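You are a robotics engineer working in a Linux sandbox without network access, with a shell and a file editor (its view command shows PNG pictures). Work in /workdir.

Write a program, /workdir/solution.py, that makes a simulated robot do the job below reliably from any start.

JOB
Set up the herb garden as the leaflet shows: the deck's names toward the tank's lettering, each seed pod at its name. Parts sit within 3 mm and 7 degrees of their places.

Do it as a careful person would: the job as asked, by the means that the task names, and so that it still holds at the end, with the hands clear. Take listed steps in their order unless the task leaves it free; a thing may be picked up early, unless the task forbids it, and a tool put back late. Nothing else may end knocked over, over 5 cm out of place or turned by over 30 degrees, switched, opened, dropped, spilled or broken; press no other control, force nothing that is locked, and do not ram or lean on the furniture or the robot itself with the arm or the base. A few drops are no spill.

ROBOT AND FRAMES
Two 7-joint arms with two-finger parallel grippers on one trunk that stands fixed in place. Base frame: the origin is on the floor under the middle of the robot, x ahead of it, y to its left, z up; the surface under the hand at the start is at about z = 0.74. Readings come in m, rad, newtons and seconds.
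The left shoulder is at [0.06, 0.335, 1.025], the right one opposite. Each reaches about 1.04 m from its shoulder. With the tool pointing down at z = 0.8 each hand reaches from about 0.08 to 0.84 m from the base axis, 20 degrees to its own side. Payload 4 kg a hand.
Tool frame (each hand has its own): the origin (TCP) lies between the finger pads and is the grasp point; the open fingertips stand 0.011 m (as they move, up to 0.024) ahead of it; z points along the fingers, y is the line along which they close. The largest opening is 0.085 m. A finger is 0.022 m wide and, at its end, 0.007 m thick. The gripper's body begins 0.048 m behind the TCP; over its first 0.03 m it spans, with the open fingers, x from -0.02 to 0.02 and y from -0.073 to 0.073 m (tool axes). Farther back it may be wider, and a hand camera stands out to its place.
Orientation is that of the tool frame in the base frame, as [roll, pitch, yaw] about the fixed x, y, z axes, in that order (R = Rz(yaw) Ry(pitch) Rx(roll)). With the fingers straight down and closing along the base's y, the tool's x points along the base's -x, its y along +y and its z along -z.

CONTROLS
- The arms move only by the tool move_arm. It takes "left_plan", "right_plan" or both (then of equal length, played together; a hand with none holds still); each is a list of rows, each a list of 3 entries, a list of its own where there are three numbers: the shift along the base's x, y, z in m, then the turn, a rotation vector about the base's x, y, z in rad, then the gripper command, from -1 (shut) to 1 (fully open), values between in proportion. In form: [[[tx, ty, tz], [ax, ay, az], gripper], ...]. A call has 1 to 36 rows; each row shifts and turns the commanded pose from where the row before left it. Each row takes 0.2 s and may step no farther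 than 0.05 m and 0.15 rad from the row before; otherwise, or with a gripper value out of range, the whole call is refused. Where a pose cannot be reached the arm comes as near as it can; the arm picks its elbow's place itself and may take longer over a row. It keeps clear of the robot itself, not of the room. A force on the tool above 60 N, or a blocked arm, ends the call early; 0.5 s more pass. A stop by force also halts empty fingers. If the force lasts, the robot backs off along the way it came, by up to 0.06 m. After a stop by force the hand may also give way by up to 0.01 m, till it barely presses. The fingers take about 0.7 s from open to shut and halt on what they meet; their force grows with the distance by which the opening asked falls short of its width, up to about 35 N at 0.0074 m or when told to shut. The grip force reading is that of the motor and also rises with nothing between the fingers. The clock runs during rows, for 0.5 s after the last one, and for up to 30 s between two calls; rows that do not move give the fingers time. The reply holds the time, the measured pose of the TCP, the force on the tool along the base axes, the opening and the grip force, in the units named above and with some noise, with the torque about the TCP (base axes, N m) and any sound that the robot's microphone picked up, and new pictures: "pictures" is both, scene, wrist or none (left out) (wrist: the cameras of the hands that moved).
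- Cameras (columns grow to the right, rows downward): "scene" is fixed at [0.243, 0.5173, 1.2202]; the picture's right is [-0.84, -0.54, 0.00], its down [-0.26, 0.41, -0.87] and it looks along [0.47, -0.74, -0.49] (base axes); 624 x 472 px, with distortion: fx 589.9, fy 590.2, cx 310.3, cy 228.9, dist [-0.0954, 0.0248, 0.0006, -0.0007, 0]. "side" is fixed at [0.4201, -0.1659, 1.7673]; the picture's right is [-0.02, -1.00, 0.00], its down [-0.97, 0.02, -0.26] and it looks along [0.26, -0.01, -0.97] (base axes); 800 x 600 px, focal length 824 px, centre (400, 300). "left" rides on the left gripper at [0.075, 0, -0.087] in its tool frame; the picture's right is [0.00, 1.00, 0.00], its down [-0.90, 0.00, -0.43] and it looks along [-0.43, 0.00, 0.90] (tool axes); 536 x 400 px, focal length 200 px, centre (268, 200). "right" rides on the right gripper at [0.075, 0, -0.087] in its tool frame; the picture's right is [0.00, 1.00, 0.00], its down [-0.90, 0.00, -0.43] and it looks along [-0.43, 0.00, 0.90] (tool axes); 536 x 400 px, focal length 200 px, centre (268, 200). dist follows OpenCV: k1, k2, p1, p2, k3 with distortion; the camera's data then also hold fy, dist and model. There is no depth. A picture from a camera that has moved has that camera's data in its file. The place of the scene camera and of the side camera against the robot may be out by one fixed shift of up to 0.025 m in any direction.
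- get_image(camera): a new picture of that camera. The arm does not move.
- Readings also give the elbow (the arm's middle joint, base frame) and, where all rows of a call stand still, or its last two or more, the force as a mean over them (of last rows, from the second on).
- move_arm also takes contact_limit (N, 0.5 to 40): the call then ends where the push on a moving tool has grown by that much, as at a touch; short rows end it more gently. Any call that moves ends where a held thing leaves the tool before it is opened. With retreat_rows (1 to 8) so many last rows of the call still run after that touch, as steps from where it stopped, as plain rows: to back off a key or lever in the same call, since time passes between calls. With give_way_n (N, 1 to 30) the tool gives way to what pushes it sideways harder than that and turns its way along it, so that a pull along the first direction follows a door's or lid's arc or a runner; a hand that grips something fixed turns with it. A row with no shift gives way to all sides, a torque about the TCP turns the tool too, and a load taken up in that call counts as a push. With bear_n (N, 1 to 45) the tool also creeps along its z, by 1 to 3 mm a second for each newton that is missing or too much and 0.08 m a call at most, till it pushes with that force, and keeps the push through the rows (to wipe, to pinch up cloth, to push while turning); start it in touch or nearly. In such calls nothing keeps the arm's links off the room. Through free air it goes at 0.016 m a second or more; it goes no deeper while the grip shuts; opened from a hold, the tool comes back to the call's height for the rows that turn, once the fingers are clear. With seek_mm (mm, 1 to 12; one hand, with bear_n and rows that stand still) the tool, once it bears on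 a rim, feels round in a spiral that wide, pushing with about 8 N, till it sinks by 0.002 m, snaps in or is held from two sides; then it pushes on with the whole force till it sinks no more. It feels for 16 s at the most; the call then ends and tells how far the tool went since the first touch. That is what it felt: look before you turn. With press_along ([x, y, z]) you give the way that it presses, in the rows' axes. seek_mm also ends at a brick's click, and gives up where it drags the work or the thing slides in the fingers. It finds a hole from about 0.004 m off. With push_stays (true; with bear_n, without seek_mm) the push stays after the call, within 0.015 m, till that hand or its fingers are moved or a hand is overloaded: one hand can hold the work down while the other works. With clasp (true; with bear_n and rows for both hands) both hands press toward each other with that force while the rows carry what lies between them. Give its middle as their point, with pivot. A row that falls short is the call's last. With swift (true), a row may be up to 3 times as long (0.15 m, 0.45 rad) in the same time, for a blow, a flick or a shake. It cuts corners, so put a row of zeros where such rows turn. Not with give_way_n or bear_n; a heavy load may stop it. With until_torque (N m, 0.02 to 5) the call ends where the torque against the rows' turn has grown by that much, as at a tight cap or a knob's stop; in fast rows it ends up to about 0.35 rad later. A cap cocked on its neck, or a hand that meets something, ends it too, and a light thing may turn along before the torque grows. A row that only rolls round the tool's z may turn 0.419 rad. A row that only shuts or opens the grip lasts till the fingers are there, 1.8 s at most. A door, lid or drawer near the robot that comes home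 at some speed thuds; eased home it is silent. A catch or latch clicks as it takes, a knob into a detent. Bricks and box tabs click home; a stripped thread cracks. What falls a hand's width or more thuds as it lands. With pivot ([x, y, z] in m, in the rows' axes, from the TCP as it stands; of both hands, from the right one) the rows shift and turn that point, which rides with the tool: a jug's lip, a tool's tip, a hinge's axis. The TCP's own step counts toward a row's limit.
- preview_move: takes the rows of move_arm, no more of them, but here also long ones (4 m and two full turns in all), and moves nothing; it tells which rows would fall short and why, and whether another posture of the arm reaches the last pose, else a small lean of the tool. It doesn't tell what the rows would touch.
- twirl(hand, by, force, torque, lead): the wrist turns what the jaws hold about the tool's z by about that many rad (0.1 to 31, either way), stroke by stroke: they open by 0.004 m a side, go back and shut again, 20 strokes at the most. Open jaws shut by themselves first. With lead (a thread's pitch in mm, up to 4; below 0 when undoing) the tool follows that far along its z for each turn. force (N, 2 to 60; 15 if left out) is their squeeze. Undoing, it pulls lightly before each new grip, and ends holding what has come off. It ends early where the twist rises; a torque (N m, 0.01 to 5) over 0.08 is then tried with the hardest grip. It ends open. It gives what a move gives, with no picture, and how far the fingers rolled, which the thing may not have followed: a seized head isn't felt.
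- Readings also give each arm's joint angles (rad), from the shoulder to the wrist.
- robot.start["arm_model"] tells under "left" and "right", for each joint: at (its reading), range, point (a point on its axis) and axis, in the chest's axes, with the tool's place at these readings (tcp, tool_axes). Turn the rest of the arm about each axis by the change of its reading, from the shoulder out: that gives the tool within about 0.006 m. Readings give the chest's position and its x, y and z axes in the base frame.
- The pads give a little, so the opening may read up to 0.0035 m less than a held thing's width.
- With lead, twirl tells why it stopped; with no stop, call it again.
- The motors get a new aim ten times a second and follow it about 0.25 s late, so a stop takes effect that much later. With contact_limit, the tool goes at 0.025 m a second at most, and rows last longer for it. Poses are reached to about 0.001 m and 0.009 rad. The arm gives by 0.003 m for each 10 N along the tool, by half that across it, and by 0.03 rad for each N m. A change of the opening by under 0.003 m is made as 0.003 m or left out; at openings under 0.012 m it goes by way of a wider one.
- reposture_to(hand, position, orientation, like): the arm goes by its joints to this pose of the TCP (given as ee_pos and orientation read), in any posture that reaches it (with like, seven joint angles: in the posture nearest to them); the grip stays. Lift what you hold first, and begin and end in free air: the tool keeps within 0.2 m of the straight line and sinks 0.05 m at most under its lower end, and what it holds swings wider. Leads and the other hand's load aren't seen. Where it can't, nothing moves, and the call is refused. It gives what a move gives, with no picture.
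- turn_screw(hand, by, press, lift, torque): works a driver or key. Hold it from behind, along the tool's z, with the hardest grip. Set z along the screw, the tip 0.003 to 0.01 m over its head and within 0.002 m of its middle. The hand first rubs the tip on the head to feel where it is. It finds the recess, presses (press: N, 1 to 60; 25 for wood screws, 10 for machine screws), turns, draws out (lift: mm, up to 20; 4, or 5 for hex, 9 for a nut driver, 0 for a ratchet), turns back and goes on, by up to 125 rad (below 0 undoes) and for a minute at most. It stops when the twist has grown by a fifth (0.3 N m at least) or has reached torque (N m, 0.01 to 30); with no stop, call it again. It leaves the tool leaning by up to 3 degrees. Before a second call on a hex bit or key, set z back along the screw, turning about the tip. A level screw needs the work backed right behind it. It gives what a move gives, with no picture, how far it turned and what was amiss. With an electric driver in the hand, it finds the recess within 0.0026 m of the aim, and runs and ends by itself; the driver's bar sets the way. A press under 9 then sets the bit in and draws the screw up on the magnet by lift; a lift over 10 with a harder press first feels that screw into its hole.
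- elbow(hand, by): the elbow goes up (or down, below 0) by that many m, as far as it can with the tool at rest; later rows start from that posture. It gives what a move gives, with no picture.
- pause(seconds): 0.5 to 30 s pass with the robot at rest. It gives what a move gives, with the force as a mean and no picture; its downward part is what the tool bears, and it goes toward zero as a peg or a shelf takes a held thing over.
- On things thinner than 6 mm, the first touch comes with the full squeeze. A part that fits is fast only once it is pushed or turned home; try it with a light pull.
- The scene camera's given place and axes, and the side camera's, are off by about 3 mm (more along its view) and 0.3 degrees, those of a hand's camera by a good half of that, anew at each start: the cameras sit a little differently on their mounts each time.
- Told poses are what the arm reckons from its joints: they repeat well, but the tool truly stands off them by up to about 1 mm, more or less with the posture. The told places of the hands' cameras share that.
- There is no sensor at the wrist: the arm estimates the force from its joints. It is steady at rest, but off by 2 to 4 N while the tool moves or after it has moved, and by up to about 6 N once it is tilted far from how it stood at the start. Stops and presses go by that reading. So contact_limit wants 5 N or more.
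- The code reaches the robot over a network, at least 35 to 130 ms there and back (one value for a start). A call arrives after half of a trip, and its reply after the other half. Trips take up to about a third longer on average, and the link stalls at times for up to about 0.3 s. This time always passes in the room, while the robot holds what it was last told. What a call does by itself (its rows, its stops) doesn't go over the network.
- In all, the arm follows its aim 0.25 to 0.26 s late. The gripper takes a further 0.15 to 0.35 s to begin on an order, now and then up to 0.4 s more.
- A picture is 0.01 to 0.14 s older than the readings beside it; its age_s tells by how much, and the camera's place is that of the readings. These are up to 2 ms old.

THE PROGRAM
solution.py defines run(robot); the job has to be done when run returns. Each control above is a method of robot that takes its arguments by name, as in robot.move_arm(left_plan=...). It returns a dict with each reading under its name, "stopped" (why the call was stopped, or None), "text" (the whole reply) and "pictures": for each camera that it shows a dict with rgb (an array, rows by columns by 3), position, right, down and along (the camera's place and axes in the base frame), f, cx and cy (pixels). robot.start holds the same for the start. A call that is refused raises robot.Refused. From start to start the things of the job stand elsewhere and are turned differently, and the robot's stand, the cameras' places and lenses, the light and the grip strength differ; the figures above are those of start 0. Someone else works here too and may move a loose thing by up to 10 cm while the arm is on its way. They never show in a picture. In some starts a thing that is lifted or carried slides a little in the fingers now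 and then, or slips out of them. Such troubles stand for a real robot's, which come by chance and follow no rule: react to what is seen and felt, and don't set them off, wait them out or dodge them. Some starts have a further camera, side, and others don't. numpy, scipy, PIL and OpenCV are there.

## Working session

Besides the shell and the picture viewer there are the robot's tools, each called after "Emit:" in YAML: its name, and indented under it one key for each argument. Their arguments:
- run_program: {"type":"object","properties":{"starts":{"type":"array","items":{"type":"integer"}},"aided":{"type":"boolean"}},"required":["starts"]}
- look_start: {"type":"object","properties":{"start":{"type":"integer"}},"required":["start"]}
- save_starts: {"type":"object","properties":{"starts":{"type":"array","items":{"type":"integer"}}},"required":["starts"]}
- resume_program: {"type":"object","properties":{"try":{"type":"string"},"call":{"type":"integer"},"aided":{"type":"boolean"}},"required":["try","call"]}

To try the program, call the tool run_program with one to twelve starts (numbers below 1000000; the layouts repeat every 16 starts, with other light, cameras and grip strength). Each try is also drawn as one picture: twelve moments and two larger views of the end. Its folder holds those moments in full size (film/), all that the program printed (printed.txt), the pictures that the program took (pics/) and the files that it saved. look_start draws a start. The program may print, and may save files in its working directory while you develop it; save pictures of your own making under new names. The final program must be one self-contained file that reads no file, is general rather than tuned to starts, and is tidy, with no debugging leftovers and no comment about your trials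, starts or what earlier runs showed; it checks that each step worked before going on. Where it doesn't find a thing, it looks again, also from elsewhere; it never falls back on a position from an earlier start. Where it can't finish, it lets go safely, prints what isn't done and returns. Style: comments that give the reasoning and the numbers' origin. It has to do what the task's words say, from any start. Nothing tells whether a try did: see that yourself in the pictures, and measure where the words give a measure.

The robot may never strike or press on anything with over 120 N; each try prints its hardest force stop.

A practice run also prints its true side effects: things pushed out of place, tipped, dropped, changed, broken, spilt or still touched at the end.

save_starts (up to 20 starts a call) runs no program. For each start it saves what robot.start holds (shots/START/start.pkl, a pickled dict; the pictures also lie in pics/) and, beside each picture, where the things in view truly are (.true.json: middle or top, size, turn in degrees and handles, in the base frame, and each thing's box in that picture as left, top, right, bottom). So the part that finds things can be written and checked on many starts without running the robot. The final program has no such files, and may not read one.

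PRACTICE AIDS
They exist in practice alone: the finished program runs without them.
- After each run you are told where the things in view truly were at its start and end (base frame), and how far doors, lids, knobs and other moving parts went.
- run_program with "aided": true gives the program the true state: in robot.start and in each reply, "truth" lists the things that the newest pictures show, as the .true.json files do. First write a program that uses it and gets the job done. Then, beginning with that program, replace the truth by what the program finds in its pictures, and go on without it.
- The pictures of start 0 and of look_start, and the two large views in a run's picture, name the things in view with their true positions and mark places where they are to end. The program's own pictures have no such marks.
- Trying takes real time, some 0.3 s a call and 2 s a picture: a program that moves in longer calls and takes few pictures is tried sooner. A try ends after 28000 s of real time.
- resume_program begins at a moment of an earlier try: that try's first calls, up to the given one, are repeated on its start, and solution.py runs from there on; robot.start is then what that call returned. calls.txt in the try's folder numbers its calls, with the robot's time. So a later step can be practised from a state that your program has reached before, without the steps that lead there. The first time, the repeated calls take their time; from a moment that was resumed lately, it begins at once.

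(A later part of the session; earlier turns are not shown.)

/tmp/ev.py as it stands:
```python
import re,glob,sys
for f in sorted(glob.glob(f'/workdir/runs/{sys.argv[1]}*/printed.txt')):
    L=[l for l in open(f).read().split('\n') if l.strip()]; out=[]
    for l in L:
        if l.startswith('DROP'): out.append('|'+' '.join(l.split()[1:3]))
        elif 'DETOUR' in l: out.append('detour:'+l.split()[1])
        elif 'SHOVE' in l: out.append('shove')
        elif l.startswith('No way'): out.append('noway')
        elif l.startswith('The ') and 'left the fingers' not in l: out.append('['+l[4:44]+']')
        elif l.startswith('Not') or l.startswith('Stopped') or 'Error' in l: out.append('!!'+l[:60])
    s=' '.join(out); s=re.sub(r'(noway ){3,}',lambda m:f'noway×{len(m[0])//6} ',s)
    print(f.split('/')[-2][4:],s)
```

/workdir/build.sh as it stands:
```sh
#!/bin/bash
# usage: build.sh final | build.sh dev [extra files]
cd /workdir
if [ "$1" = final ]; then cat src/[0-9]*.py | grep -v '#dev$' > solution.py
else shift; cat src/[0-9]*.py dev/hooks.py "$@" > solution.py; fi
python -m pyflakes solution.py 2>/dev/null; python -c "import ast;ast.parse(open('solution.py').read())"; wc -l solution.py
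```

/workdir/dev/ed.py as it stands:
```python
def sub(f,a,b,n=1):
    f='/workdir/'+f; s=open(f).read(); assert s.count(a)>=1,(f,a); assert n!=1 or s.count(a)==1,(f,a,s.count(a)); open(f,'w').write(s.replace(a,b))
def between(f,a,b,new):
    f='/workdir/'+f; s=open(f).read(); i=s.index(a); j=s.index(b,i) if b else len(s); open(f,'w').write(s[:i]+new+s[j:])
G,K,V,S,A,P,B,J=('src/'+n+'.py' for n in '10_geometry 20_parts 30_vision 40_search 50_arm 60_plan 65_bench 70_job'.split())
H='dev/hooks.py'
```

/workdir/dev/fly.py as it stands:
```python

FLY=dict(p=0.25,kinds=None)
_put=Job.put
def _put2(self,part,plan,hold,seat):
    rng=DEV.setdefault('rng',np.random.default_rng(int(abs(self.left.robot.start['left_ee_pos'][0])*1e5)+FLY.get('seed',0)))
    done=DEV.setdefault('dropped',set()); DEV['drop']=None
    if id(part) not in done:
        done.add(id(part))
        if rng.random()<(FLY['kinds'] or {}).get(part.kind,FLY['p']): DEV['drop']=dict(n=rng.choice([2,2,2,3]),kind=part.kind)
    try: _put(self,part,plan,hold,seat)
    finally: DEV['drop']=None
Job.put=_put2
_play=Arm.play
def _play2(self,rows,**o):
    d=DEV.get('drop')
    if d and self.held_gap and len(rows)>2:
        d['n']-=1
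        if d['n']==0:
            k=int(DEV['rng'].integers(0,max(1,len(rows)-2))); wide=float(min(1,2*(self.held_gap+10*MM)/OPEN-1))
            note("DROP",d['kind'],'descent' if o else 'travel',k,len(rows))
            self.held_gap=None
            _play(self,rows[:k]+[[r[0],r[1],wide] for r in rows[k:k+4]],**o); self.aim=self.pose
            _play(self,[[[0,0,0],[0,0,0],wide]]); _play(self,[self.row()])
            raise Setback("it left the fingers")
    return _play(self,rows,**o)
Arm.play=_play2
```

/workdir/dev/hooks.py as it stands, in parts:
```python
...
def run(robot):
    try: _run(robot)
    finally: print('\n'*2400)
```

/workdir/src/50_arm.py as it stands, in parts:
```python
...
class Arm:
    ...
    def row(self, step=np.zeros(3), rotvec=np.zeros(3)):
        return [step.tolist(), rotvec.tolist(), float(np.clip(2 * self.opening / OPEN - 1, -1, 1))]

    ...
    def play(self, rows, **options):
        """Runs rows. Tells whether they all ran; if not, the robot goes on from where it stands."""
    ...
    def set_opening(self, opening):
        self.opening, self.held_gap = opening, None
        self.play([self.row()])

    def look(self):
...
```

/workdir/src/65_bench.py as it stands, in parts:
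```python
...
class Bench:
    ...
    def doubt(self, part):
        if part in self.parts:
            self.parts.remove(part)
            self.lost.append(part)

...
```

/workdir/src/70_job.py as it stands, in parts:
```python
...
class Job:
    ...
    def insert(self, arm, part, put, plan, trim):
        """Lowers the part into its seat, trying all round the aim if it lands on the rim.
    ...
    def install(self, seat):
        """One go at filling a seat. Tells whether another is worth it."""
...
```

Emit:
run_program:
  starts: [600,601,602,603,604,605,606,607]
  aided: true

```text
start 600: the program ran to its end; ended at 1443 s after 828 calls; force stops 0; side effects: none; picture: runs/044_start600/film.png
truly, at the start (base frame, m): garden tank middle [0.713, -0.166, 0.77], turned -76.0 degrees; water pump middle [0.462, 0.039, 0.763], turned -95.0 degrees; planting deck middle [0.493, -0.175, 0.754], turned -91.0 degrees; grow basket middle [0.794, 0.023, 0.759], turned -86.0 degrees; basil pod middle [0.46, -0.429, 0.764], turned -94.0 degrees; grow dome middle [0.598, -0.364, 0.758], turned -50.0 degrees; grow basket middle [0.649, 0.06, 0.759], turned -112.0 degrees; dill pod middle [0.536, -0.354, 0.764], turned -74.0 degrees; grow dome middle [0.586, -0.457, 0.758], turned -87.0 degrees; grow basket middle [0.847, -0.024, 0.759], turned -88.0 degrees; chive pod middle [0.483, -0.351, 0.764], turned -96.0 degrees; grow dome middle [0.738, -0.369, 0.758], turned -83.0 degrees; grow basket middle [0.613, 0.168, 0.759], turned -114.0 degrees; thyme pod middle [0.651, -0.444, 0.764], turned -78.0 degrees; grow dome middle [0.757, -0.445, 0.758], turned -57.0 degrees; lamp post middle [0.52, 0.087, 0.747], turned 9.0 degrees
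truly, at the end (base frame, m): garden tank middle [0.711, -0.166, 0.77], turned -76.0 degrees; planting deck middle [0.699, -0.169, 0.807], turned -76.0 degrees; grow basket middle [0.729, -0.264, 0.795], turned 164.0 degrees; basil pod middle [0.683, -0.073, 0.804], turned 148.0 degrees; grow dome middle [0.729, -0.264, 0.822], turned 12.0 degrees; grow basket middle [0.716, -0.207, 0.795], turned -99.0 degrees; dill pod middle [0.696, -0.127, 0.804], turned -55.0 degrees; grow dome middle [0.716, -0.207, 0.822], turned -66.0 degrees; grow basket middle [0.683, -0.073, 0.795], turned -59.0 degrees; chive pod middle [0.716, -0.207, 0.804], turned -91.0 degrees; grow dome middle [0.696, -0.128, 0.822], turned -54.0 degrees; grow basket middle [0.696, -0.128, 0.795], turned -101.0 degrees; thyme pod middle [0.729, -0.264, 0.804], turned -64.0 degrees; grow dome middle [0.684, -0.073, 0.822], turned -28.0 degrees; lamp post middle [0.765, -0.153, 0.845], turned 104.0 degrees; grow lamp middle [0.725, -0.162, 0.913], turned -76.0 degrees
ue True
 search hood m0.96 n511 seated [764.3 -153.0 901.0 | 2.4 -0.3 -76.2]
The garden is set up.

start 601: the program ran to its end; ended at 832 s after 560 calls; force stops 0; side effects: none; picture: runs/044_start601/film.png
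truly, at the start (base frame, m): garden tank middle [0.698, -0.134, 0.77], turned -90.0 degrees; water pump middle [0.535, 0.083, 0.763], turned -103.0 degrees; planting deck middle [0.532, -0.142, 0.754], turned -80.0 degrees; grow basket middle [0.659, 0.062, 0.759], turned -100.0 degrees; basil pod middle [0.452, -0.396, 0.764], turned -75.0 degrees; grow dome middle [0.603, -0.34, 0.758], turned -117.0 degrees; grow basket middle [0.667, 0.137, 0.759], turned -91.0 degrees; dill pod middle [0.526, -0.347, 0.764], turned -83.0 degrees; grow dome middle [0.62, -0.441, 0.758], turned -81.0 degrees; grow basket middle [0.718, 0.046, 0.759], turned -88.0 degrees; chive pod middle [0.448, -0.342, 0.764], turned -77.0 degrees; grow dome middle [0.72, -0.323, 0.758], turned -108.0 degrees; grow basket middle [0.779, 0.095, 0.759], turned -119.0 degrees; thyme pod middle [0.526, -0.449, 0.764], turned -89.0 degrees; grow dome middle [0.696, -0.44, 0.758], turned -73.0 degrees; lamp post middle [0.599, 0.141, 0.747], turned 1.0 degrees
truly, at the end (base frame, m): garden tank middle [0.698, -0.134, 0.77], turned -90.0 degrees; water pump middle [0.685, -0.134, 0.767], turned -90.0 degrees; planting deck middle [0.685, -0.134, 0.807], turned -90.0 degrees; grow basket middle [0.691, -0.232, 0.795], turned -73.0 degrees; basil pod middle [0.691, -0.034, 0.804], turned 11.0 degrees; grow dome middle [0.692, -0.232, 0.822], turned -102.0 degrees; grow basket middle [0.691, -0.093, 0.795], turned -62.0 degrees; dill pod middle [0.69, -0.092, 0.804], turned -68.0 degrees; grow dome middle [0.691, -0.173, 0.822], turned -51.0 degrees; grow basket middle [0.69, -0.173, 0.795], turned -102.0 degrees; chive pod middle [0.691, -0.173, 0.804], turned -113.0 degrees; grow dome middle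 [0.691, -0.035, 0.822], turned -122.0 degrees; grow basket middle [0.691, -0.035, 0.795], turned -150.0 degrees; thyme pod middle [0.692, -0.232, 0.804], turned -57.0 degrees; grow dome middle [0.691, -0.092, 0.822], turned -43.0 degrees; lamp post middle [0.753, -0.134, 0.845], turned -90.0 degrees
ue True
 search hood m0.88 n484 seated [752.4 -134.2 901.0 | 2.6 -0.0 -90.0]
The garden is set up.

start 602: the program ran to its end; ended at 1150 s after 733 calls; force stops 0; side effects: none; picture: runs/044_start602/film.png
truly, at the start (base frame, m): garden tank middle [0.71, -0.156, 0.77], turned -96.0 degrees; water pump middle [0.507, 0.02, 0.763], turned -71.0 degrees; planting deck middle [0.503, -0.168, 0.754], turned -90.0 degrees; grow basket middle [0.636, 0.035, 0.759], turned -104.0 degrees; basil pod middle [0.534, -0.485, 0.764], turned -92.0 degrees; grow dome middle [0.605, -0.364, 0.758], turned -87.0 degrees; grow basket middle [0.639, 0.114, 0.759], turned -76.0 degrees; dill pod middle [0.588, -0.275, 0.764], turned -103.0 degrees; grow dome middle [0.592, -0.447, 0.758], turned -90.0 degrees; grow basket middle [0.768, 0.03, 0.759], turned -82.0 degrees; chive pod middle [0.54, -0.441, 0.764], turned -86.0 degrees; grow dome middle [0.768, -0.357, 0.758], turned -83.0 degrees; grow basket middle [0.7, 0.108, 0.759], turned -86.0 degrees; thyme pod middle [0.516, -0.35, 0.764], turned -68.0 degrees; grow dome middle [0.701, -0.427, 0.758], turned -66.0 degrees; lamp post middle [0.56, 0.139, 0.747], turned -2.0 degrees
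truly, at the end (base frame, m): garden tank middle [0.71, -0.156, 0.77], turned -96.0 degrees; planting deck middle [0.697, -0.155, 0.807], turned -96.0 degrees; grow basket middle [0.699, -0.195, 0.795], turned -171.0 degrees; basil pod middle [0.712, -0.058, 0.804], turned -68.0 degrees; grow dome middle [0.7, -0.194, 0.822], turned -63.0 degrees; grow basket middle [0.707, -0.115, 0.795], turned -66.0 degrees; dill pod middle [0.707, -0.115, 0.804], turned -77.0 degrees; grow dome middle [0.693, -0.253, 0.822], turned -66.0 degrees; grow basket middle [0.712, -0.058, 0.795], turned -103.0 degrees; chive pod middle [0.699, -0.195, 0.804], turned -70.0 degrees; grow dome middle [0.712, -0.058, 0.822], turned -62.0 degrees; grow basket middle [0.693, -0.253, 0.795], turned -140.0 degrees; thyme pod middle [0.693, -0.252, 0.804], turned -69.0 degrees; grow dome middle [0.707, -0.115, 0.822], turned -41.0 degrees; lamp post middle [0.765, -0.161, 0.845], turned -95.0 degrees; grow lamp middle [0.724, -0.157, 0.913], turned -95.0 degrees
ue True
 search hood m0.91 n514 seated [764.6 -160.3 901.0 | 2.1 -0.2 -95.3]
The garden is set up.

start 603: the program ran to its end; ended at 996 s after 638 calls; force stops 0; side effects: none; picture: runs/044_start603/film.png
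truly, at the start (base frame, m): garden tank middle [0.703, -0.171, 0.77], turned -97.0 degrees; water pump middle [0.505, 0.101, 0.763], turned -75.0 degrees; planting deck middle [0.505, -0.149, 0.754], turned -101.0 degrees; grow basket middle [0.673, 0.026, 0.759], turned -80.0 degrees; basil pod middle [0.527, -0.443, 0.764], turned -80.0 degrees; grow dome middle [0.613, -0.362, 0.758], turned -92.0 degrees; grow basket middle [0.652, 0.119, 0.759], turned -107.0 degrees; dill pod middle [0.562, -0.323, 0.764], turned -89.0 degrees; grow dome middle [0.621, -0.442, 0.758], turned -81.0 degrees; grow basket middle [0.785, 0.027, 0.759], turned -94.0 degrees; chive pod middle [0.492, -0.329, 0.764], turned -80.0 degrees; grow dome middle [0.73, -0.36, 0.758], turned -111.0 degrees; grow basket middle [0.756, 0.162, 0.759], turned -77.0 degrees; thyme pod middle [0.479, -0.4, 0.764], turned -108.0 degrees; grow dome middle [0.738, -0.474, 0.758], turned -122.0 degrees; lamp post middle [0.559, 0.099, 0.747], turned 6.0 degrees
truly, at the end (base frame, m): garden tank middle [0.703, -0.171, 0.77], turned -97.0 degrees; water pump middle [0.69, -0.169, 0.767], turned -97.0 degrees; planting deck middle [0.69, -0.169, 0.807], turned -97.0 degrees; grow basket middle [0.683, -0.267, 0.795], turned -86.0 degrees; basil pod middle [0.706, -0.073, 0.804], turned -41.0 degrees; grow dome middle [0.683, -0.267, 0.822], turned -85.0 degrees; grow basket middle [0.69, -0.209, 0.795], turned -85.0 degrees; dill pod middle [0.7, -0.13, 0.804], turned -131.0 degrees; grow dome middle [0.69, -0.209, 0.822], turned -58.0 degrees; grow basket middle [0.7, -0.131, 0.795], turned -63.0 degrees; chive pod middle [0.69, -0.209, 0.804], turned -72.0 degrees; grow dome middle [0.7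, -0.13, 0.822], turned -88.0 degrees; grow basket middle [0.707, -0.073, 0.795], turned -100.0 degrees; thyme pod middle [0.682, -0.267, 0.804], turned -101.0 degrees; grow dome middle [0.706, -0.073, 0.822], turned -81.0 degrees; lamp post middle [0.757, -0.177, 0.845], turned -97.0 degrees
rue True
 search hood m0.90 n504 seated [755.8 -177.4 901.0 | 1.9 0.1 -97.0]
The garden is set up.

start 604: the program ran to its end; ended at 956 s after 647 calls; force stops 0; side effects: none; picture: runs/044_start604/film.png
truly, at the start (base frame, m): garden tank middle [0.695, -0.145, 0.77], turned -107.0 degrees; water pump middle [0.51, 0.09, 0.763], turned -71.0 degrees; planting deck middle [0.496, -0.14, 0.754], turned -88.0 degrees; grow basket middle [0.664, 0.04, 0.759], turned -90.0 degrees; basil pod middle [0.492, -0.387, 0.764], turned -91.0 degrees; grow dome middle [0.618, -0.337, 0.758], turned -107.0 degrees; grow basket middle [0.671, 0.156, 0.759], turned -104.0 degrees; dill pod middle [0.559, -0.341, 0.764], turned -102.0 degrees; grow dome middle [0.607, -0.408, 0.758], turned -85.0 degrees; grow basket middle [0.734, 0.04, 0.759], turned -95.0 degrees; chive pod middle [0.455, -0.348, 0.764], turned -93.0 degrees; grow dome middle [0.763, -0.342, 0.758], turned -84.0 degrees; grow basket middle [0.764, 0.101, 0.759], turned -120.0 degrees; thyme pod middle [0.539, -0.414, 0.764], turned -103.0 degrees; grow dome middle [0.689, -0.4, 0.758], turned -110.0 degrees; lamp post middle [0.603, 0.148, 0.747], turned -9.0 degrees
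truly, at the end (base frame, m): garden tank middle [0.695, -0.145, 0.77], turned -107.0 degrees; water pump middle [0.682, -0.14, 0.767], turned -107.0 degrees; planting deck middle [0.682, -0.14, 0.807], turned -107.0 degrees; grow basket middle [0.658, -0.236, 0.795], turned -107.0 degrees; basil pod middle [0.715, -0.048, 0.804], turned -79.0 degrees; grow dome middle [0.676, -0.179, 0.822], turned -95.0 degrees; grow basket middle [0.699, -0.103, 0.795], turned -93.0 degrees; dill pod middle [0.698, -0.103, 0.804], turned -74.0 degrees; grow dome middle [0.658, -0.235, 0.822], turned -82.0 degrees; grow basket middle [0.675, -0.179, 0.795], turned -68.0 degrees; chive pod middle [0.675, -0.179, 0.804], turned -82.0 degrees; grow dome middle [0.716, -0.049, 0.822], turned -74.0 degrees; grow basket middle [0.716, -0.048, 0.795], turned -137.0 degrees; thyme pod middle [0.658, -0.236, 0.804], turned -89.0 degrees; grow dome middle [0.699, -0.103, 0.822], turned -81.0 degrees; lamp post middle [0.747, -0.161, 0.845], turned -107.0 degrees
e True
 search hood m0.93 n510 seated [746.0 -160.6 901.0 | 1.9 -0.1 -107.1]
The garden is set up.

start 605: the program ran to its end; ended at 1286 s after 772 calls; force stops 0; side effects: none; picture: runs/044_start605/film.png
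truly, at the start (base frame, m): garden tank middle [0.671, -0.148, 0.77], turned -95.0 degrees; water pump middle [0.515, 0.029, 0.763], turned -71.0 degrees; planting deck middle [0.515, -0.171, 0.754], turned -90.0 degrees; grow basket middle [0.636, 0.03, 0.759], turned -89.0 degrees; basil pod middle [0.49, -0.393, 0.764], turned -111.0 degrees; grow dome middle [0.618, -0.362, 0.758], turned -117.0 degrees; grow basket middle [0.668, 0.117, 0.759], turned -75.0 degrees; dill pod middle [0.529, -0.344, 0.764], turned -104.0 degrees; grow dome middle [0.559, -0.466, 0.758], turned -82.0 degrees; grow basket middle [0.749, 0.034, 0.759], turned -83.0 degrees; chive pod middle [0.485, -0.335, 0.764], turned -93.0 degrees; grow dome middle [0.795, -0.36, 0.758], turned -61.0 degrees; grow basket middle [0.85, 0.117, 0.759], turned -65.0 degrees; thyme pod middle [0.555, -0.403, 0.764], turned -65.0 degrees; grow dome middle [0.707, -0.345, 0.758], turned -103.0 degrees; lamp post middle [0.58, 0.149, 0.747], turned 13.0 degrees
truly, at the end (base frame, m): garden tank middle [0.671, -0.148, 0.77], turned -95.0 degrees; water pump middle [0.658, -0.146, 0.767], turned -96.0 degrees; planting deck middle [0.658, -0.146, 0.807], turned -95.0 degrees; grow basket middle [0.654, -0.245, 0.795], turned 156.0 degrees; basil pod middle [0.672, -0.049, 0.804], turned -100.0 degrees; grow dome middle [0.66, -0.186, 0.822], turned -92.0 degrees; grow basket middle [0.666, -0.107, 0.795], turned -66.0 degrees; dill pod middle [0.666, -0.108, 0.804], turned -137.0 degrees; grow dome middle [0.654, -0.245, 0.822], turned -57.0 degrees; grow basket middle [0.672, -0.049, 0.795], turned -125.0 degrees; chive pod middle [0.659, -0.187, 0.804], turned -84.0 degrees; grow dome middle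 [0.672, -0.049, 0.822], turned 9.0 degrees; grow basket middle [0.66, -0.187, 0.795], turned -65.0 degrees; thyme pod middle [0.653, -0.245, 0.804], turned -54.0 degrees; grow dome middle [0.666, -0.107, 0.822], turned -78.0 degrees; lamp post middle [0.726, -0.153, 0.845], turned -95.0 degrees
ue True
 search hood m0.98 n513 seated [724.3 -151.3 901.0 | 2.8 -0.2 -95.1]
The garden is set up.

start 606: the program ran to its end; ended at 902 s after 602 calls; force stops 0; side effects: none; picture: runs/044_start606/film.png
truly, at the start (base frame, m): garden tank middle [0.717, -0.129, 0.77], turned -80.0 degrees; water pump middle [0.529, 0.023, 0.763], turned -56.0 degrees; planting deck middle [0.542, -0.167, 0.754], turned -93.0 degrees; grow basket middle [0.604, 0.054, 0.759], turned -81.0 degrees; basil pod middle [0.458, -0.387, 0.764], turned -62.0 degrees; grow dome middle [0.615, -0.35, 0.758], turned -83.0 degrees; grow basket middle [0.598, 0.131, 0.759], turned -96.0 degrees; dill pod middle [0.441, -0.269, 0.764], turned -105.0 degrees; grow dome middle [0.597, -0.46, 0.758], turned -78.0 degrees; grow basket middle [0.667, 0.088, 0.759], turned -69.0 degrees; chive pod middle [0.519, -0.34, 0.764], turned -96.0 degrees; grow dome middle [0.723, -0.34, 0.758], turned -79.0 degrees; grow basket middle [0.754, 0.151, 0.759], turned -86.0 degrees; thyme pod middle [0.53, -0.42, 0.764], turned -91.0 degrees; grow dome middle [0.674, -0.459, 0.758], turned -92.0 degrees; lamp post middle [0.528, 0.147, 0.747], turned 15.0 degrees
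truly, at the end (base frame, m): garden tank middle [0.717, -0.129, 0.77], turned -80.0 degrees; water pump middle [0.703, -0.131, 0.767], turned -80.0 degrees; planting deck middle [0.704, -0.131, 0.807], turned -80.0 degrees; grow basket middle [0.727, -0.227, 0.795], turned -100.0 degrees; basil pod middle [0.694, -0.032, 0.804], turned -36.0 degrees; grow dome middle [0.717, -0.169, 0.822], turned -73.0 degrees; grow basket middle [0.717, -0.169, 0.795], turned -88.0 degrees; dill pod middle [0.704, -0.091, 0.804], turned -103.0 degrees; grow dome middle [0.727, -0.227, 0.822], turned -54.0 degrees; grow basket middle [0.704, -0.091, 0.795], turned -31.0 degrees; chive pod middle [0.717, -0.17, 0.804], turned -85.0 degrees; grow dome middle [0.694, -0.033, 0.822], turned -70.0 degrees; grow basket middle [0.694, -0.033, 0.795], turned -140.0 degrees; thyme pod middle [0.728, -0.227, 0.804], turned -63.0 degrees; grow dome middle [0.705, -0.091, 0.822], turned -52.0 degrees; lamp post middle [0.771, -0.12, 0.845], turned -80.0 degrees
ue True
 search hood m0.92 n491 seated [769.9 -120.6 901.0 | 2.2 -0.0 -80.2]
The garden is set up.

start 607: the program crashed; ended at 198 s after 118 calls; force stops 0; side effects: none; picture: runs/044_start607/film.png
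truly, at the start (base frame, m): garden tank middle [0.686, -0.142, 0.77], turned -88.0 degrees; water pump middle [0.519, 0.108, 0.763], turned -57.0 degrees; planting deck middle [0.49, -0.14, 0.754], turned -88.0 degrees; grow basket middle [0.678, 0.047, 0.759], turned -82.0 degrees; basil pod middle [0.461, -0.409, 0.764], turned -112.0 degrees; grow dome middle [0.621, -0.359, 0.758], turned -77.0 degrees; grow basket middle [0.651, 0.113, 0.759], turned -85.0 degrees; dill pod middle [0.555, -0.314, 0.764], turned -76.0 degrees; grow dome middle [0.607, -0.436, 0.758], turned -88.0 degrees; grow basket middle [0.782, 0.048, 0.759], turned -56.0 degrees; chive pod middle [0.585, -0.238, 0.764], turned -91.0 degrees; grow dome middle [0.782, -0.336, 0.758], turned -96.0 degrees; grow basket middle [0.769, 0.115, 0.759], turned -62.0 degrees; thyme pod middle [0.507, -0.394, 0.764], turned -79.0 degrees; grow dome middle [0.715, -0.434, 0.758], turned -55.0 degrees; lamp post middle [0.592, 0.104, 0.747], turned 2.0 degrees
truly, at the end (base frame, m): garden tank middle [0.686, -0.142, 0.77], turned -88.0 degrees; water pump middle [0.674, -0.143, 0.767], turned -87.0 degrees; planting deck middle [0.673, -0.143, 0.807], turned -88.0 degrees; grow basket middle [0.678, 0.047, 0.759], turned -82.0 degrees; basil pod middle [0.461, -0.409, 0.764], turned -112.0 degrees; grow dome middle [0.621, -0.359, 0.758], turned -77.0 degrees; grow basket middle [0.651, 0.113, 0.759], turned -85.0 degrees; dill pod middle [0.555, -0.314, 0.764], turned -76.0 degrees; grow dome middle [0.607, -0.436, 0.758], turned -88.0 degrees; grow basket middle [0.782, 0.048, 0.759], turned -56.0 degrees; chive pod middle [0.585, -0.238, 0.764], turned -91.0 degrees; grow dome middle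 [0.782, -0.336, 0.758], turned -96.0 degrees; grow basket middle [0.769, 0.115, 0.759], turned -62.0 degrees; thyme pod middle [0.507, -0.394, 0.764], turned -79.0 degrees; grow dome middle [0.715, -0.434, 0.758], turned -55.0 degrees; lamp post middle [0.592, 0.104, 0.747], turned 2.0 degrees


































































































































































































































































































































































































































































































































































































































































































































































































































































































































































































































































































































































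Traceback (most recent call last):
  File "solution.py", line 1886, in run
    try: _run(robot)
         ~~~~^^^^^^^
  File "solution.py", line 1829, in run
    job.assemble()
    ~~~~~~~~~~~~^^
  File "solution.py", line 1817, in assemble
    going = self.install(self.empty_seats()[0])
  File "solution.py", line 1803, in install
    self.take_stock()
    ~~~~~~~~~~~~~~~^^
  File "solution.py", line 1501, in take_stock
    bench.update(self.look_around(part.middle))
    ~~~~~~~~~~~~^^^^^^^^^^^^^^^^^^^^^^^^^^^^^^^
  File "solution.py", line 1367, in update
    self.search(views)
    ~~~~~~~~~~~^^^^^^^
  File "solution.py", line 1357, in search
    found = self.locate(part, views)
  File "solution.py", line 1379, in locate
    home, found = self.in_seat(seat, views), self.near_seat(seat, views)
                  ~~~~~~~~~~~~^^^^^^^^^^^^^
  File "solution.py", line 1413, in in_seat
    home = Part(seat.kind, seat.pose)
                           ^^^^^^^^^
  File "solution.py", line 1219, in pose
    return self.under.part.pose @ shift(np.array(self.offset) * MM)
           ^^^^^^^^^^^^^^^
AttributeError: 'NoneType' object has no attribute 'part'
```

```bash
cd /workdir; python3 /tmp/ev.py 044
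```

```text
start600 |deck travel |basket travel detour:basket |basil travel noway noway shove detour:basil |chive travel [dome: the jaws didn't close on it as the] |dome travel |dome travel [garden is set up.]
start601 |basil travel |chive travel [garden is set up.]
start602 |pump travel |basket travel detour:basket |basil descent |chive travel [garden is set up.]
start603 |pump descent |dill travel |dome descent [basket doesn't show well; it was felt to] [garden is set up.]
start604 |pump travel |dome travel [dome: the jaws didn't close on it as the] |dome travel [garden is set up.]
start605 |deck travel |basket travel |basket travel |basket travel |basil descent [dome: stopped in row 1 (right hand): the] [garden is set up.]
start606 |pump descent |deck travel [basket: it isn't between the fingers.] |dill descent |dome travel [garden is set up.]
start607 |deck descent !!AttributeError: 'NoneType' object has no attribute 'part'
```

```bash
cd /workdir; grep -v '^ *$' runs/044_start607/printed.txt | cut -c1-200 | grep -A22 "== deck" | head -40; echo; grep -v '^ *$' runs/044_start603/printed.txt | cut -c1-200 | grep -B32 -A3 "doesn't show well"
```

```text
== deck  right cost 0.0 az 2 lean -0 tw -37 st 0.479 -> az 3 lean 0 tw -30 st 0.655 140.2
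  (v019) refit deck m0.99 n416 [-0.6 -1. -0. ][0. 0. 0.4] <[-0.1 -0.5 0.5] yaw -87.4/-88 tilt 0.0/0 z 0.74>
  (v020) refit deck m0.93 n354 [ 0.3 -0.3 -0. ][ 0.  0. -0.1] <[ 0.2 -0.8 0.5] yaw -87.4/-88 tilt 0.0/0 z 0.74>
 gap 0.0122 29.3
  (v021) held deck m0.64 n370 [-0.4 0.  0.5][-0.1 -0.1 -0.1] <[ 0.3 -0.2 -0.6] yaw -87.2/-87 tilt 0.1/0 z 0.821> was <[ 0.7 -0.2 -0.1] yaw -87.3/-87 tilt 0.1/0 z 0.821>
 refit tank m0.99 n77 [-0.5 0.3 0. ][-0. 0. -0.] <[-0. -0.3 -0. ] yaw -87.5/-88 tilt 0.0/0 z 0.74>
DROP deck descent 0 4
The deck: it left the fingers.
 SETBACK <[ 1.3 -0.2 29.4] yaw -87.2/-88 tilt 0.1/0 z 0.793>
  (v022)  (v023)  (v024)  home 0.86 free 0.86 True False
 search deck m0.86 n385 seated <[-0.2 -0.4 0.5] yaw -87.4/-88 tilt 0.0/0 z 0.793>
  (v025)  (v026)  (v027) refit deck m0.78 n360 [ 0. -0. -0.][ 0. 0. -0.] <[-0.2 -0.4 0.5] yaw -87.4/-88 tilt 0.0/0 z 0.793>
Traceback (most recent call last):
  File "solution.py", line 1886, in run
    try: _run(robot)
         ~~~~^^^^^^^
  File "solution.py", line 1829, in run
    job.assemble()
    ~~~~~~~~~~~~^^

 down 0 short 3 [-0.3 -0.3 2.6][ 0.2 0.1 -0. ] <[-0. -0.3 -3.1] yaw 67.8/-101 tilt 0.2/0 z 0.783>
  (v069) refit thyme m0.88 n30 [-0.7 0.2 -0. ][0. 0. 0.] <[-0.7 -0.1 -0.1] yaw 67.8/-101 tilt 0.0/0 z 0.78>
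== dome  right cost 0.7 az 15 lean 6 tw 12 st 0.666 -> az 53 lean 6 tw 16 st 0.683 541.7
  (v070) refit dome m1.00 n36 [ 0.3 -0.6 -0. ][ 0. -0. -0.] <[-0.8 0.1 0.1] yaw 15.0/-122 tilt 0.0/0 z 0.74>
  (v071) refit dome m0.98 n36 [ 0.2 -0.1 -0. ][ 0. -0. -0.] <[-0.6 0.1 0.1] yaw 15.0/-122 tilt 0.0/0 z 0.74>
 gap 0.0427 3.6
  (v072) held dome m0.76 n22 [ 0. -0.  0.3][ 0. -0.2 0. ] <[ 0. -0.4 -0.9] yaw 52.5/-84 tilt 0.2/0 z 0.853> was <[-0.1 -0.5 -0.6] yaw 52.5/-84 tilt 0.4/0 z 0.853>
 refit deck m0.91 n120 [ 0.4 -0. -0. ][-0. -0. -0.] <[-0.6 -0.2 0.5] yaw -97.3/-97 tilt 0.0/0 z 0.793>
 refit basket m0.90 n31 [-0.2 0.6 -0. ][ 0. -0. -0.] <[0.3 0.5 0.1] yaw -52.0/-100 tilt 0.0/0 z 0.776>
DROP dome descent 2 7
The dome: it left the fingers.
 SETBACK <[ 2.9 -1.5 49.4] yaw 52.5/-81 tilt 0.4/0 z 0.804>
  (v073)  (v074)  (v075) refit deck m0.95 n253 [-0. -0. 0.][0. 0. 0.] <[-0.9 -0.2 0.5] yaw -97.2/-97 tilt 0.0/0 z 0.793>
 search deck m0.95 n253 seated <[-0.9 -0.2 0.5] yaw -97.2/-97 tilt 0.0/0 z 0.793>
 refit deck m0.95 n253 [ 0. -0. 0.][0. 0. 0.] <[-0.9 -0.2 0.5] yaw -97.2/-97 tilt 0.0/0 z 0.793>
  home 0.00 free 0.23 False True
 search basket m0.00 n0 seated <[-707.  73. -775.9] yaw 0.0/-100 tilt 0.0/0 z 0.776>
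 refit deck m0.95 n253 [-0. -0. 0.][0. 0. 0.] <[-0.9 -0.2 0.5] yaw -97.2/-97 tilt 0.0/0 z 0.793>
  home 0.96 free 0.96 True False
 search dome m0.96 n36 seated <[-0.3 0.4 0.1] yaw -52.0/-81 tilt 0.0/0 z 0.804>
  (v076)  (v077)  (v078) refit deck m0.94 n224 [ 0.2 -0.1 -0. ][0. 0. 0.] <[-0.7 -0.3 0.5] yaw -97.2/-97 tilt 0.0/0 z 0.793>
  home 0.00 free 0.20 False True
 search basket m0.00 n0 seated <[-707.  73. -775.9] yaw 0.0/-100 tilt 0.0/0 z 0.776>
  (v079)  (v080)  (v081) refit deck m0.94 n223 [ 0. -0.1 0. ][-0. 0. -0.] <[-0.7 -0.4 0.5] yaw -97.2/-97 tilt 0.0/0 z 0.793>
  home 0.00 free 0.20 False True
 search basket m0.00 n0 seated <[-707.  73. -775.9] yaw 0.0/-100 tilt 0.0/0 z 0.776>
  (v082)  (v083)  (v084)  (v085)  (v086)  (v087)  (v088)  (v089) refit deck m0.88 n261 [0.1 0.2 0. ][ 0. -0. 0.] <[-0.6 -0.1 0.5] yaw -97.2/-97 tilt 0.0/0 z 0.793>
  home 0.00 free 0.31 False True
 search basket m0.00 n0 seated <[-707.  73. -775.9] yaw 0.0/-100 tilt 0.0/0 z 0.776>
  (v090)  (v091)  (v092)  (v093)  (v094)  (v095)  (v096)  (v097) refit deck m0.86 n208 [-0.  0.3 0. ][ 0.  0. -0.2] <[-0.7 0.1 0.5] yaw -97.4/-97 tilt 0.0/0 z 0.793>
  home 0.00 free 0.21 False True
 search basket m0.00 n0 seated <[-707.  73. -775.9] yaw 0.0/-100 tilt 0.0/0 z 0.776>
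The basket doesn't show well; it was felt to go home and is nowhere else.
== dome  right cost 0.7 az 60 lean 6 tw 47 st 0.659 -> az 83 lean 6 tw 50 st 0.670 748.3
  (v098) refit dome m1.00 n36 [ 0.1 -0.1 -0. ][ 0. -0. -0.] <[-1. -0.  0.2] yaw 60.0/-111 tilt 0.0/0 z 0.74>
  (v099) refit dome m0.98 n36 [ 0.3 -0.4 -0. ][ 0. -0. -0.] <[-0.7 -0.5 0.1] yaw 60.0/-111 tilt 0.0/0 z 0.74>
```

```bash
cd /workdir; python3 - <<'E'
import sys; sys.path.insert(0,'dev')
from ed import *
between(J,'''        if at_seat or seat.failures:        # the garden may not''','''    def install(self''','''        if at_seat and fell and part.kind == seat.kind:     # it may have dropped into its seat
            part.pose, seat.part, seat.felt_home = seat.pose, part, False
        elif at_seat and seat.under.kind != "tank":     # the seat may not be where it was thought
            bench.doubt(seat.under.part)
        if at_seat or seat.failures:        # so too the garden; a deck that has dropped in now stands for it
            bench.doubt(bench.landmark)

''')
E
for s in 600 604; do grep -v '^ *$' runs/044_start$s/printed.txt | cut -c1-170 | grep -B5 -A7 "didn't close"; echo; done; grep -v '^ *$' runs/044_start605/printed.txt | cut -c1-170 | grep -B7 -A6 "dome: stopped"
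```

```text
  (v102) refit thyme m0.85 n30 [ 0.8 -0.4 0. ][ 0. 0. -0.] <[ 0.6 -0.2 -0.1] yaw 133.7/-62 tilt 0.0/0 z 0.78>
== dome  right cost 0.9 az 120 lean -12 tw 114 st 0.671 -> az 134 lean -12 tw 96 st 0.669 941.8
  (v103) refit dome m1.00 n36 [-0.3 0.1 -0. ][ 0. -0. 0.] <[ 0.6 -0.8 0.2] yaw 120.0/-57 tilt 0.0/0 z 0.74>
  (v104) refit dome m0.93 n36 [ 0.2 -0.3 0. ][-0. -0. -0.] <[ 0.8 -1.  0.2] yaw 120.0/-57 tilt 0.0/0 z 0.74>
 gap 0.0468 0.0
The dome: the jaws didn't close on it as they should.
 SETBACK <[ 0.8 -1.  0.2] yaw 120.0/-57 tilt 0.0/0 z 0.74>
  (v105)  (v106)  (v107) search dome m1.00 n36  <[ 0.4 -0.4 0.2] yaw -0.0/-57 tilt 0.0/0 z 0.74>
== dome  right cost 1.0 az 45 lean 12 tw 39 st 0.674 -> az 74 lean 12 tw 37 st 0.651 979.4
  (v108) refit dome m1.00 n36 [-0.1 -0.2 -0. ][ 0. -0. -0.] <[ 0.3 -0.6 0.2] yaw 45.0/-57 tilt 0.0/0 z 0.74>
  (v109) refit dome m1.00 n36 [-0.1 0.1 -0. ][ 0. -0. -0.] <[ 0.2 -0.4 0.1] yaw 45.0/-57 tilt 0.0/0 z 0.74>
 gap 0.0429 6.2
  (v110) held dome m0.78 n22 [-0.7 0.1 0.2][-0. -0.3 -0. ] <[ 0.3 -0. -0.7] yaw 73.6/-28 tilt 0.6/1 z 0.855> was <[ 0.4 0.5 -0.4] yaw 73.7/-28 tilt 0.3/1 z 0.855>

  (v071)  (v072)  (v073) search dome m0.79 n44  <[-5.4 10.3 3.6] yaw -152.7/-102 tilt 90.0/0 z 0.74>
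== dome  right cost 10.5 az 117 lean -32 tw 106 st 0.558 -> az 73 lean 52 tw 36 st 0.580 564.4
  (v074) refit dome m0.63 n96 [-1.5 0.3 -0. ][-0. -0. -0.7] <[-6.7 10.8 3.6] yaw 26.6/-102 tilt 90.0/0 z 0.74>
  (v075) refit dome m0.43 n92 [-0.  0.8 -0. ][-0. -0. -0.1] <[-6.7 11.6 3.6] yaw 26.5/-102 tilt 90.0/0 z 0.74>
 gap 0.0411 0.1
The dome: the jaws didn't close on it as they should.
 SETBACK <[-6.7 10.8 3.6] yaw 26.6/-102 tilt 90.0/0 z 0.74>
  (v076)  (v077)  (v078) refit deck m0.80 n38 [-0.9 0.4 0. ][-0.  0.  0.1] <[-1.8 0.1 0.5] yaw -107.0/-107 tilt 0.0/0 z 0.793>
 search deck m0.80 n38 seated <[-1.8 0.1 0.5] yaw -107.0/-107 tilt 0.0/0 z 0.793>
 search dome m1.00 n36  <[-0.5 0.3 0.2] yaw -0.0/-102 tilt 0.0/0 z 0.74>
== dome  right cost 2.2 az 360 lean 18 tw -9 st 0.677 -> az 28 lean 18 tw -11 st 0.627 612.8
  (v079) refit dome m1.00 n36 [ 0.2 -0.2 0. ][-0. 0. -0.] <[-0.3 0.1 0.2] yaw -0.0/-102 tilt 0.0/0 z 0.74>
  (v080) refit dome m1.00 n36 [0.1 0.1 0. ][-0. -0. 0.] <[-0.2 0.1 0.2] yaw -0.0/-102 tilt 0.0/0 z 0.74>

 down 0 short 3 [-0.3 -0.3 2.5][-0.4 -0.1 -0.3] <[ 0.4 1.7 -1.2] yaw 69.9/-54 tilt 0.2/0 z 0.78>
  (v120) refit thyme m0.88 n30 [-0.8 -0.9 0. ][ 0. -0. -0.] <[-0.4 1.1 -0.1] yaw 69.9/-54 tilt 0.0/0 z 0.78>
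== dome  right cost 1.0 az 15 lean 12 tw 2 st 0.673 -> az 55 lean 12 tw 15 st 0.629 939.2
  (v121) refit dome m1.00 n36 [ 0.6 -0.2 -0. ][ 0. -0. -0.] <[-0.6 0.9 0.1] yaw 15.0/-61 tilt 0.0/0 z 0.74>
  (v122) refit dome m1.00 n36 [ 0.1 -0.4 -0. ][ 0. -0. -0.] <[-0.5 0.5 0.1] yaw 15.0/-61 tilt 0.0/0 z 0.74>
 gap 0.0429 4.6
   ! right 955.5 stopped in row 1 (right hand): the held thing left the tool; the commanded pose is now the measured one []
The dome: stopped in row 1 (right hand): the held thing left the tool; the commanded pose is now the measured one.
 SETBACK <[ -1.5  0.5 -11.9] yaw 15.0/-61 tilt 0.0/0 z 0.751>
  (v123)  (v124)  (v125) search dome m1.00 n36  <[-0.9 0.6 0.1] yaw 0.0/-61 tilt 0.0/0 z 0.74>
== dome  right cost 1.2 az 15 lean 12 tw 2 st 0.674 -> az 85 lean 12 tw 45 st 0.655 979.3
  (v126) refit dome m1.00 n36 [ 0.1 -0.2 -0. ][ 0. -0. -0.] <[-0.9 0.5 0.1] yaw 15.0/-61 tilt 0.0/0 z 0.74>
  (v127) refit dome m1.00 n36 [ 0.3 0.1 -0. ][ 0. -0. -0.] <[-0.6 0.6 0.1] yaw 15.0/-61 tilt 0.0/0 z 0.74>
 gap 0.0429 6.6
```

```bash
cd /workdir; python3 - <<'E'
import sys; sys.path.insert(0,'dev')
from ed import *
sub(A,'''        self.opening, self.held_gap = opening, None
        self.play([self.row()])
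''','''        self.opening, self.held_gap = opening, None
        self.play([self.row()] * 3)     # the gripper may begin up to 0.4 s later than usual
''')
sub('dev/fly.py',"FLY=dict(p=0.25,kinds=None)","FLY=dict(p=0.12,kinds=dict(deck=0.5,post=0.7,hood=0.7,pump=0.5))")
sub(H,"finally: print('\\n'*2400)","except Exception:\n        import traceback; print('Error',traceback.format_exc())\n    finally: print('\\n'*2400)")
E
./build.sh dev dev/fly.py; cp /tmp/ev.py dev/ev.py
```

```text
1914 solution.py
```

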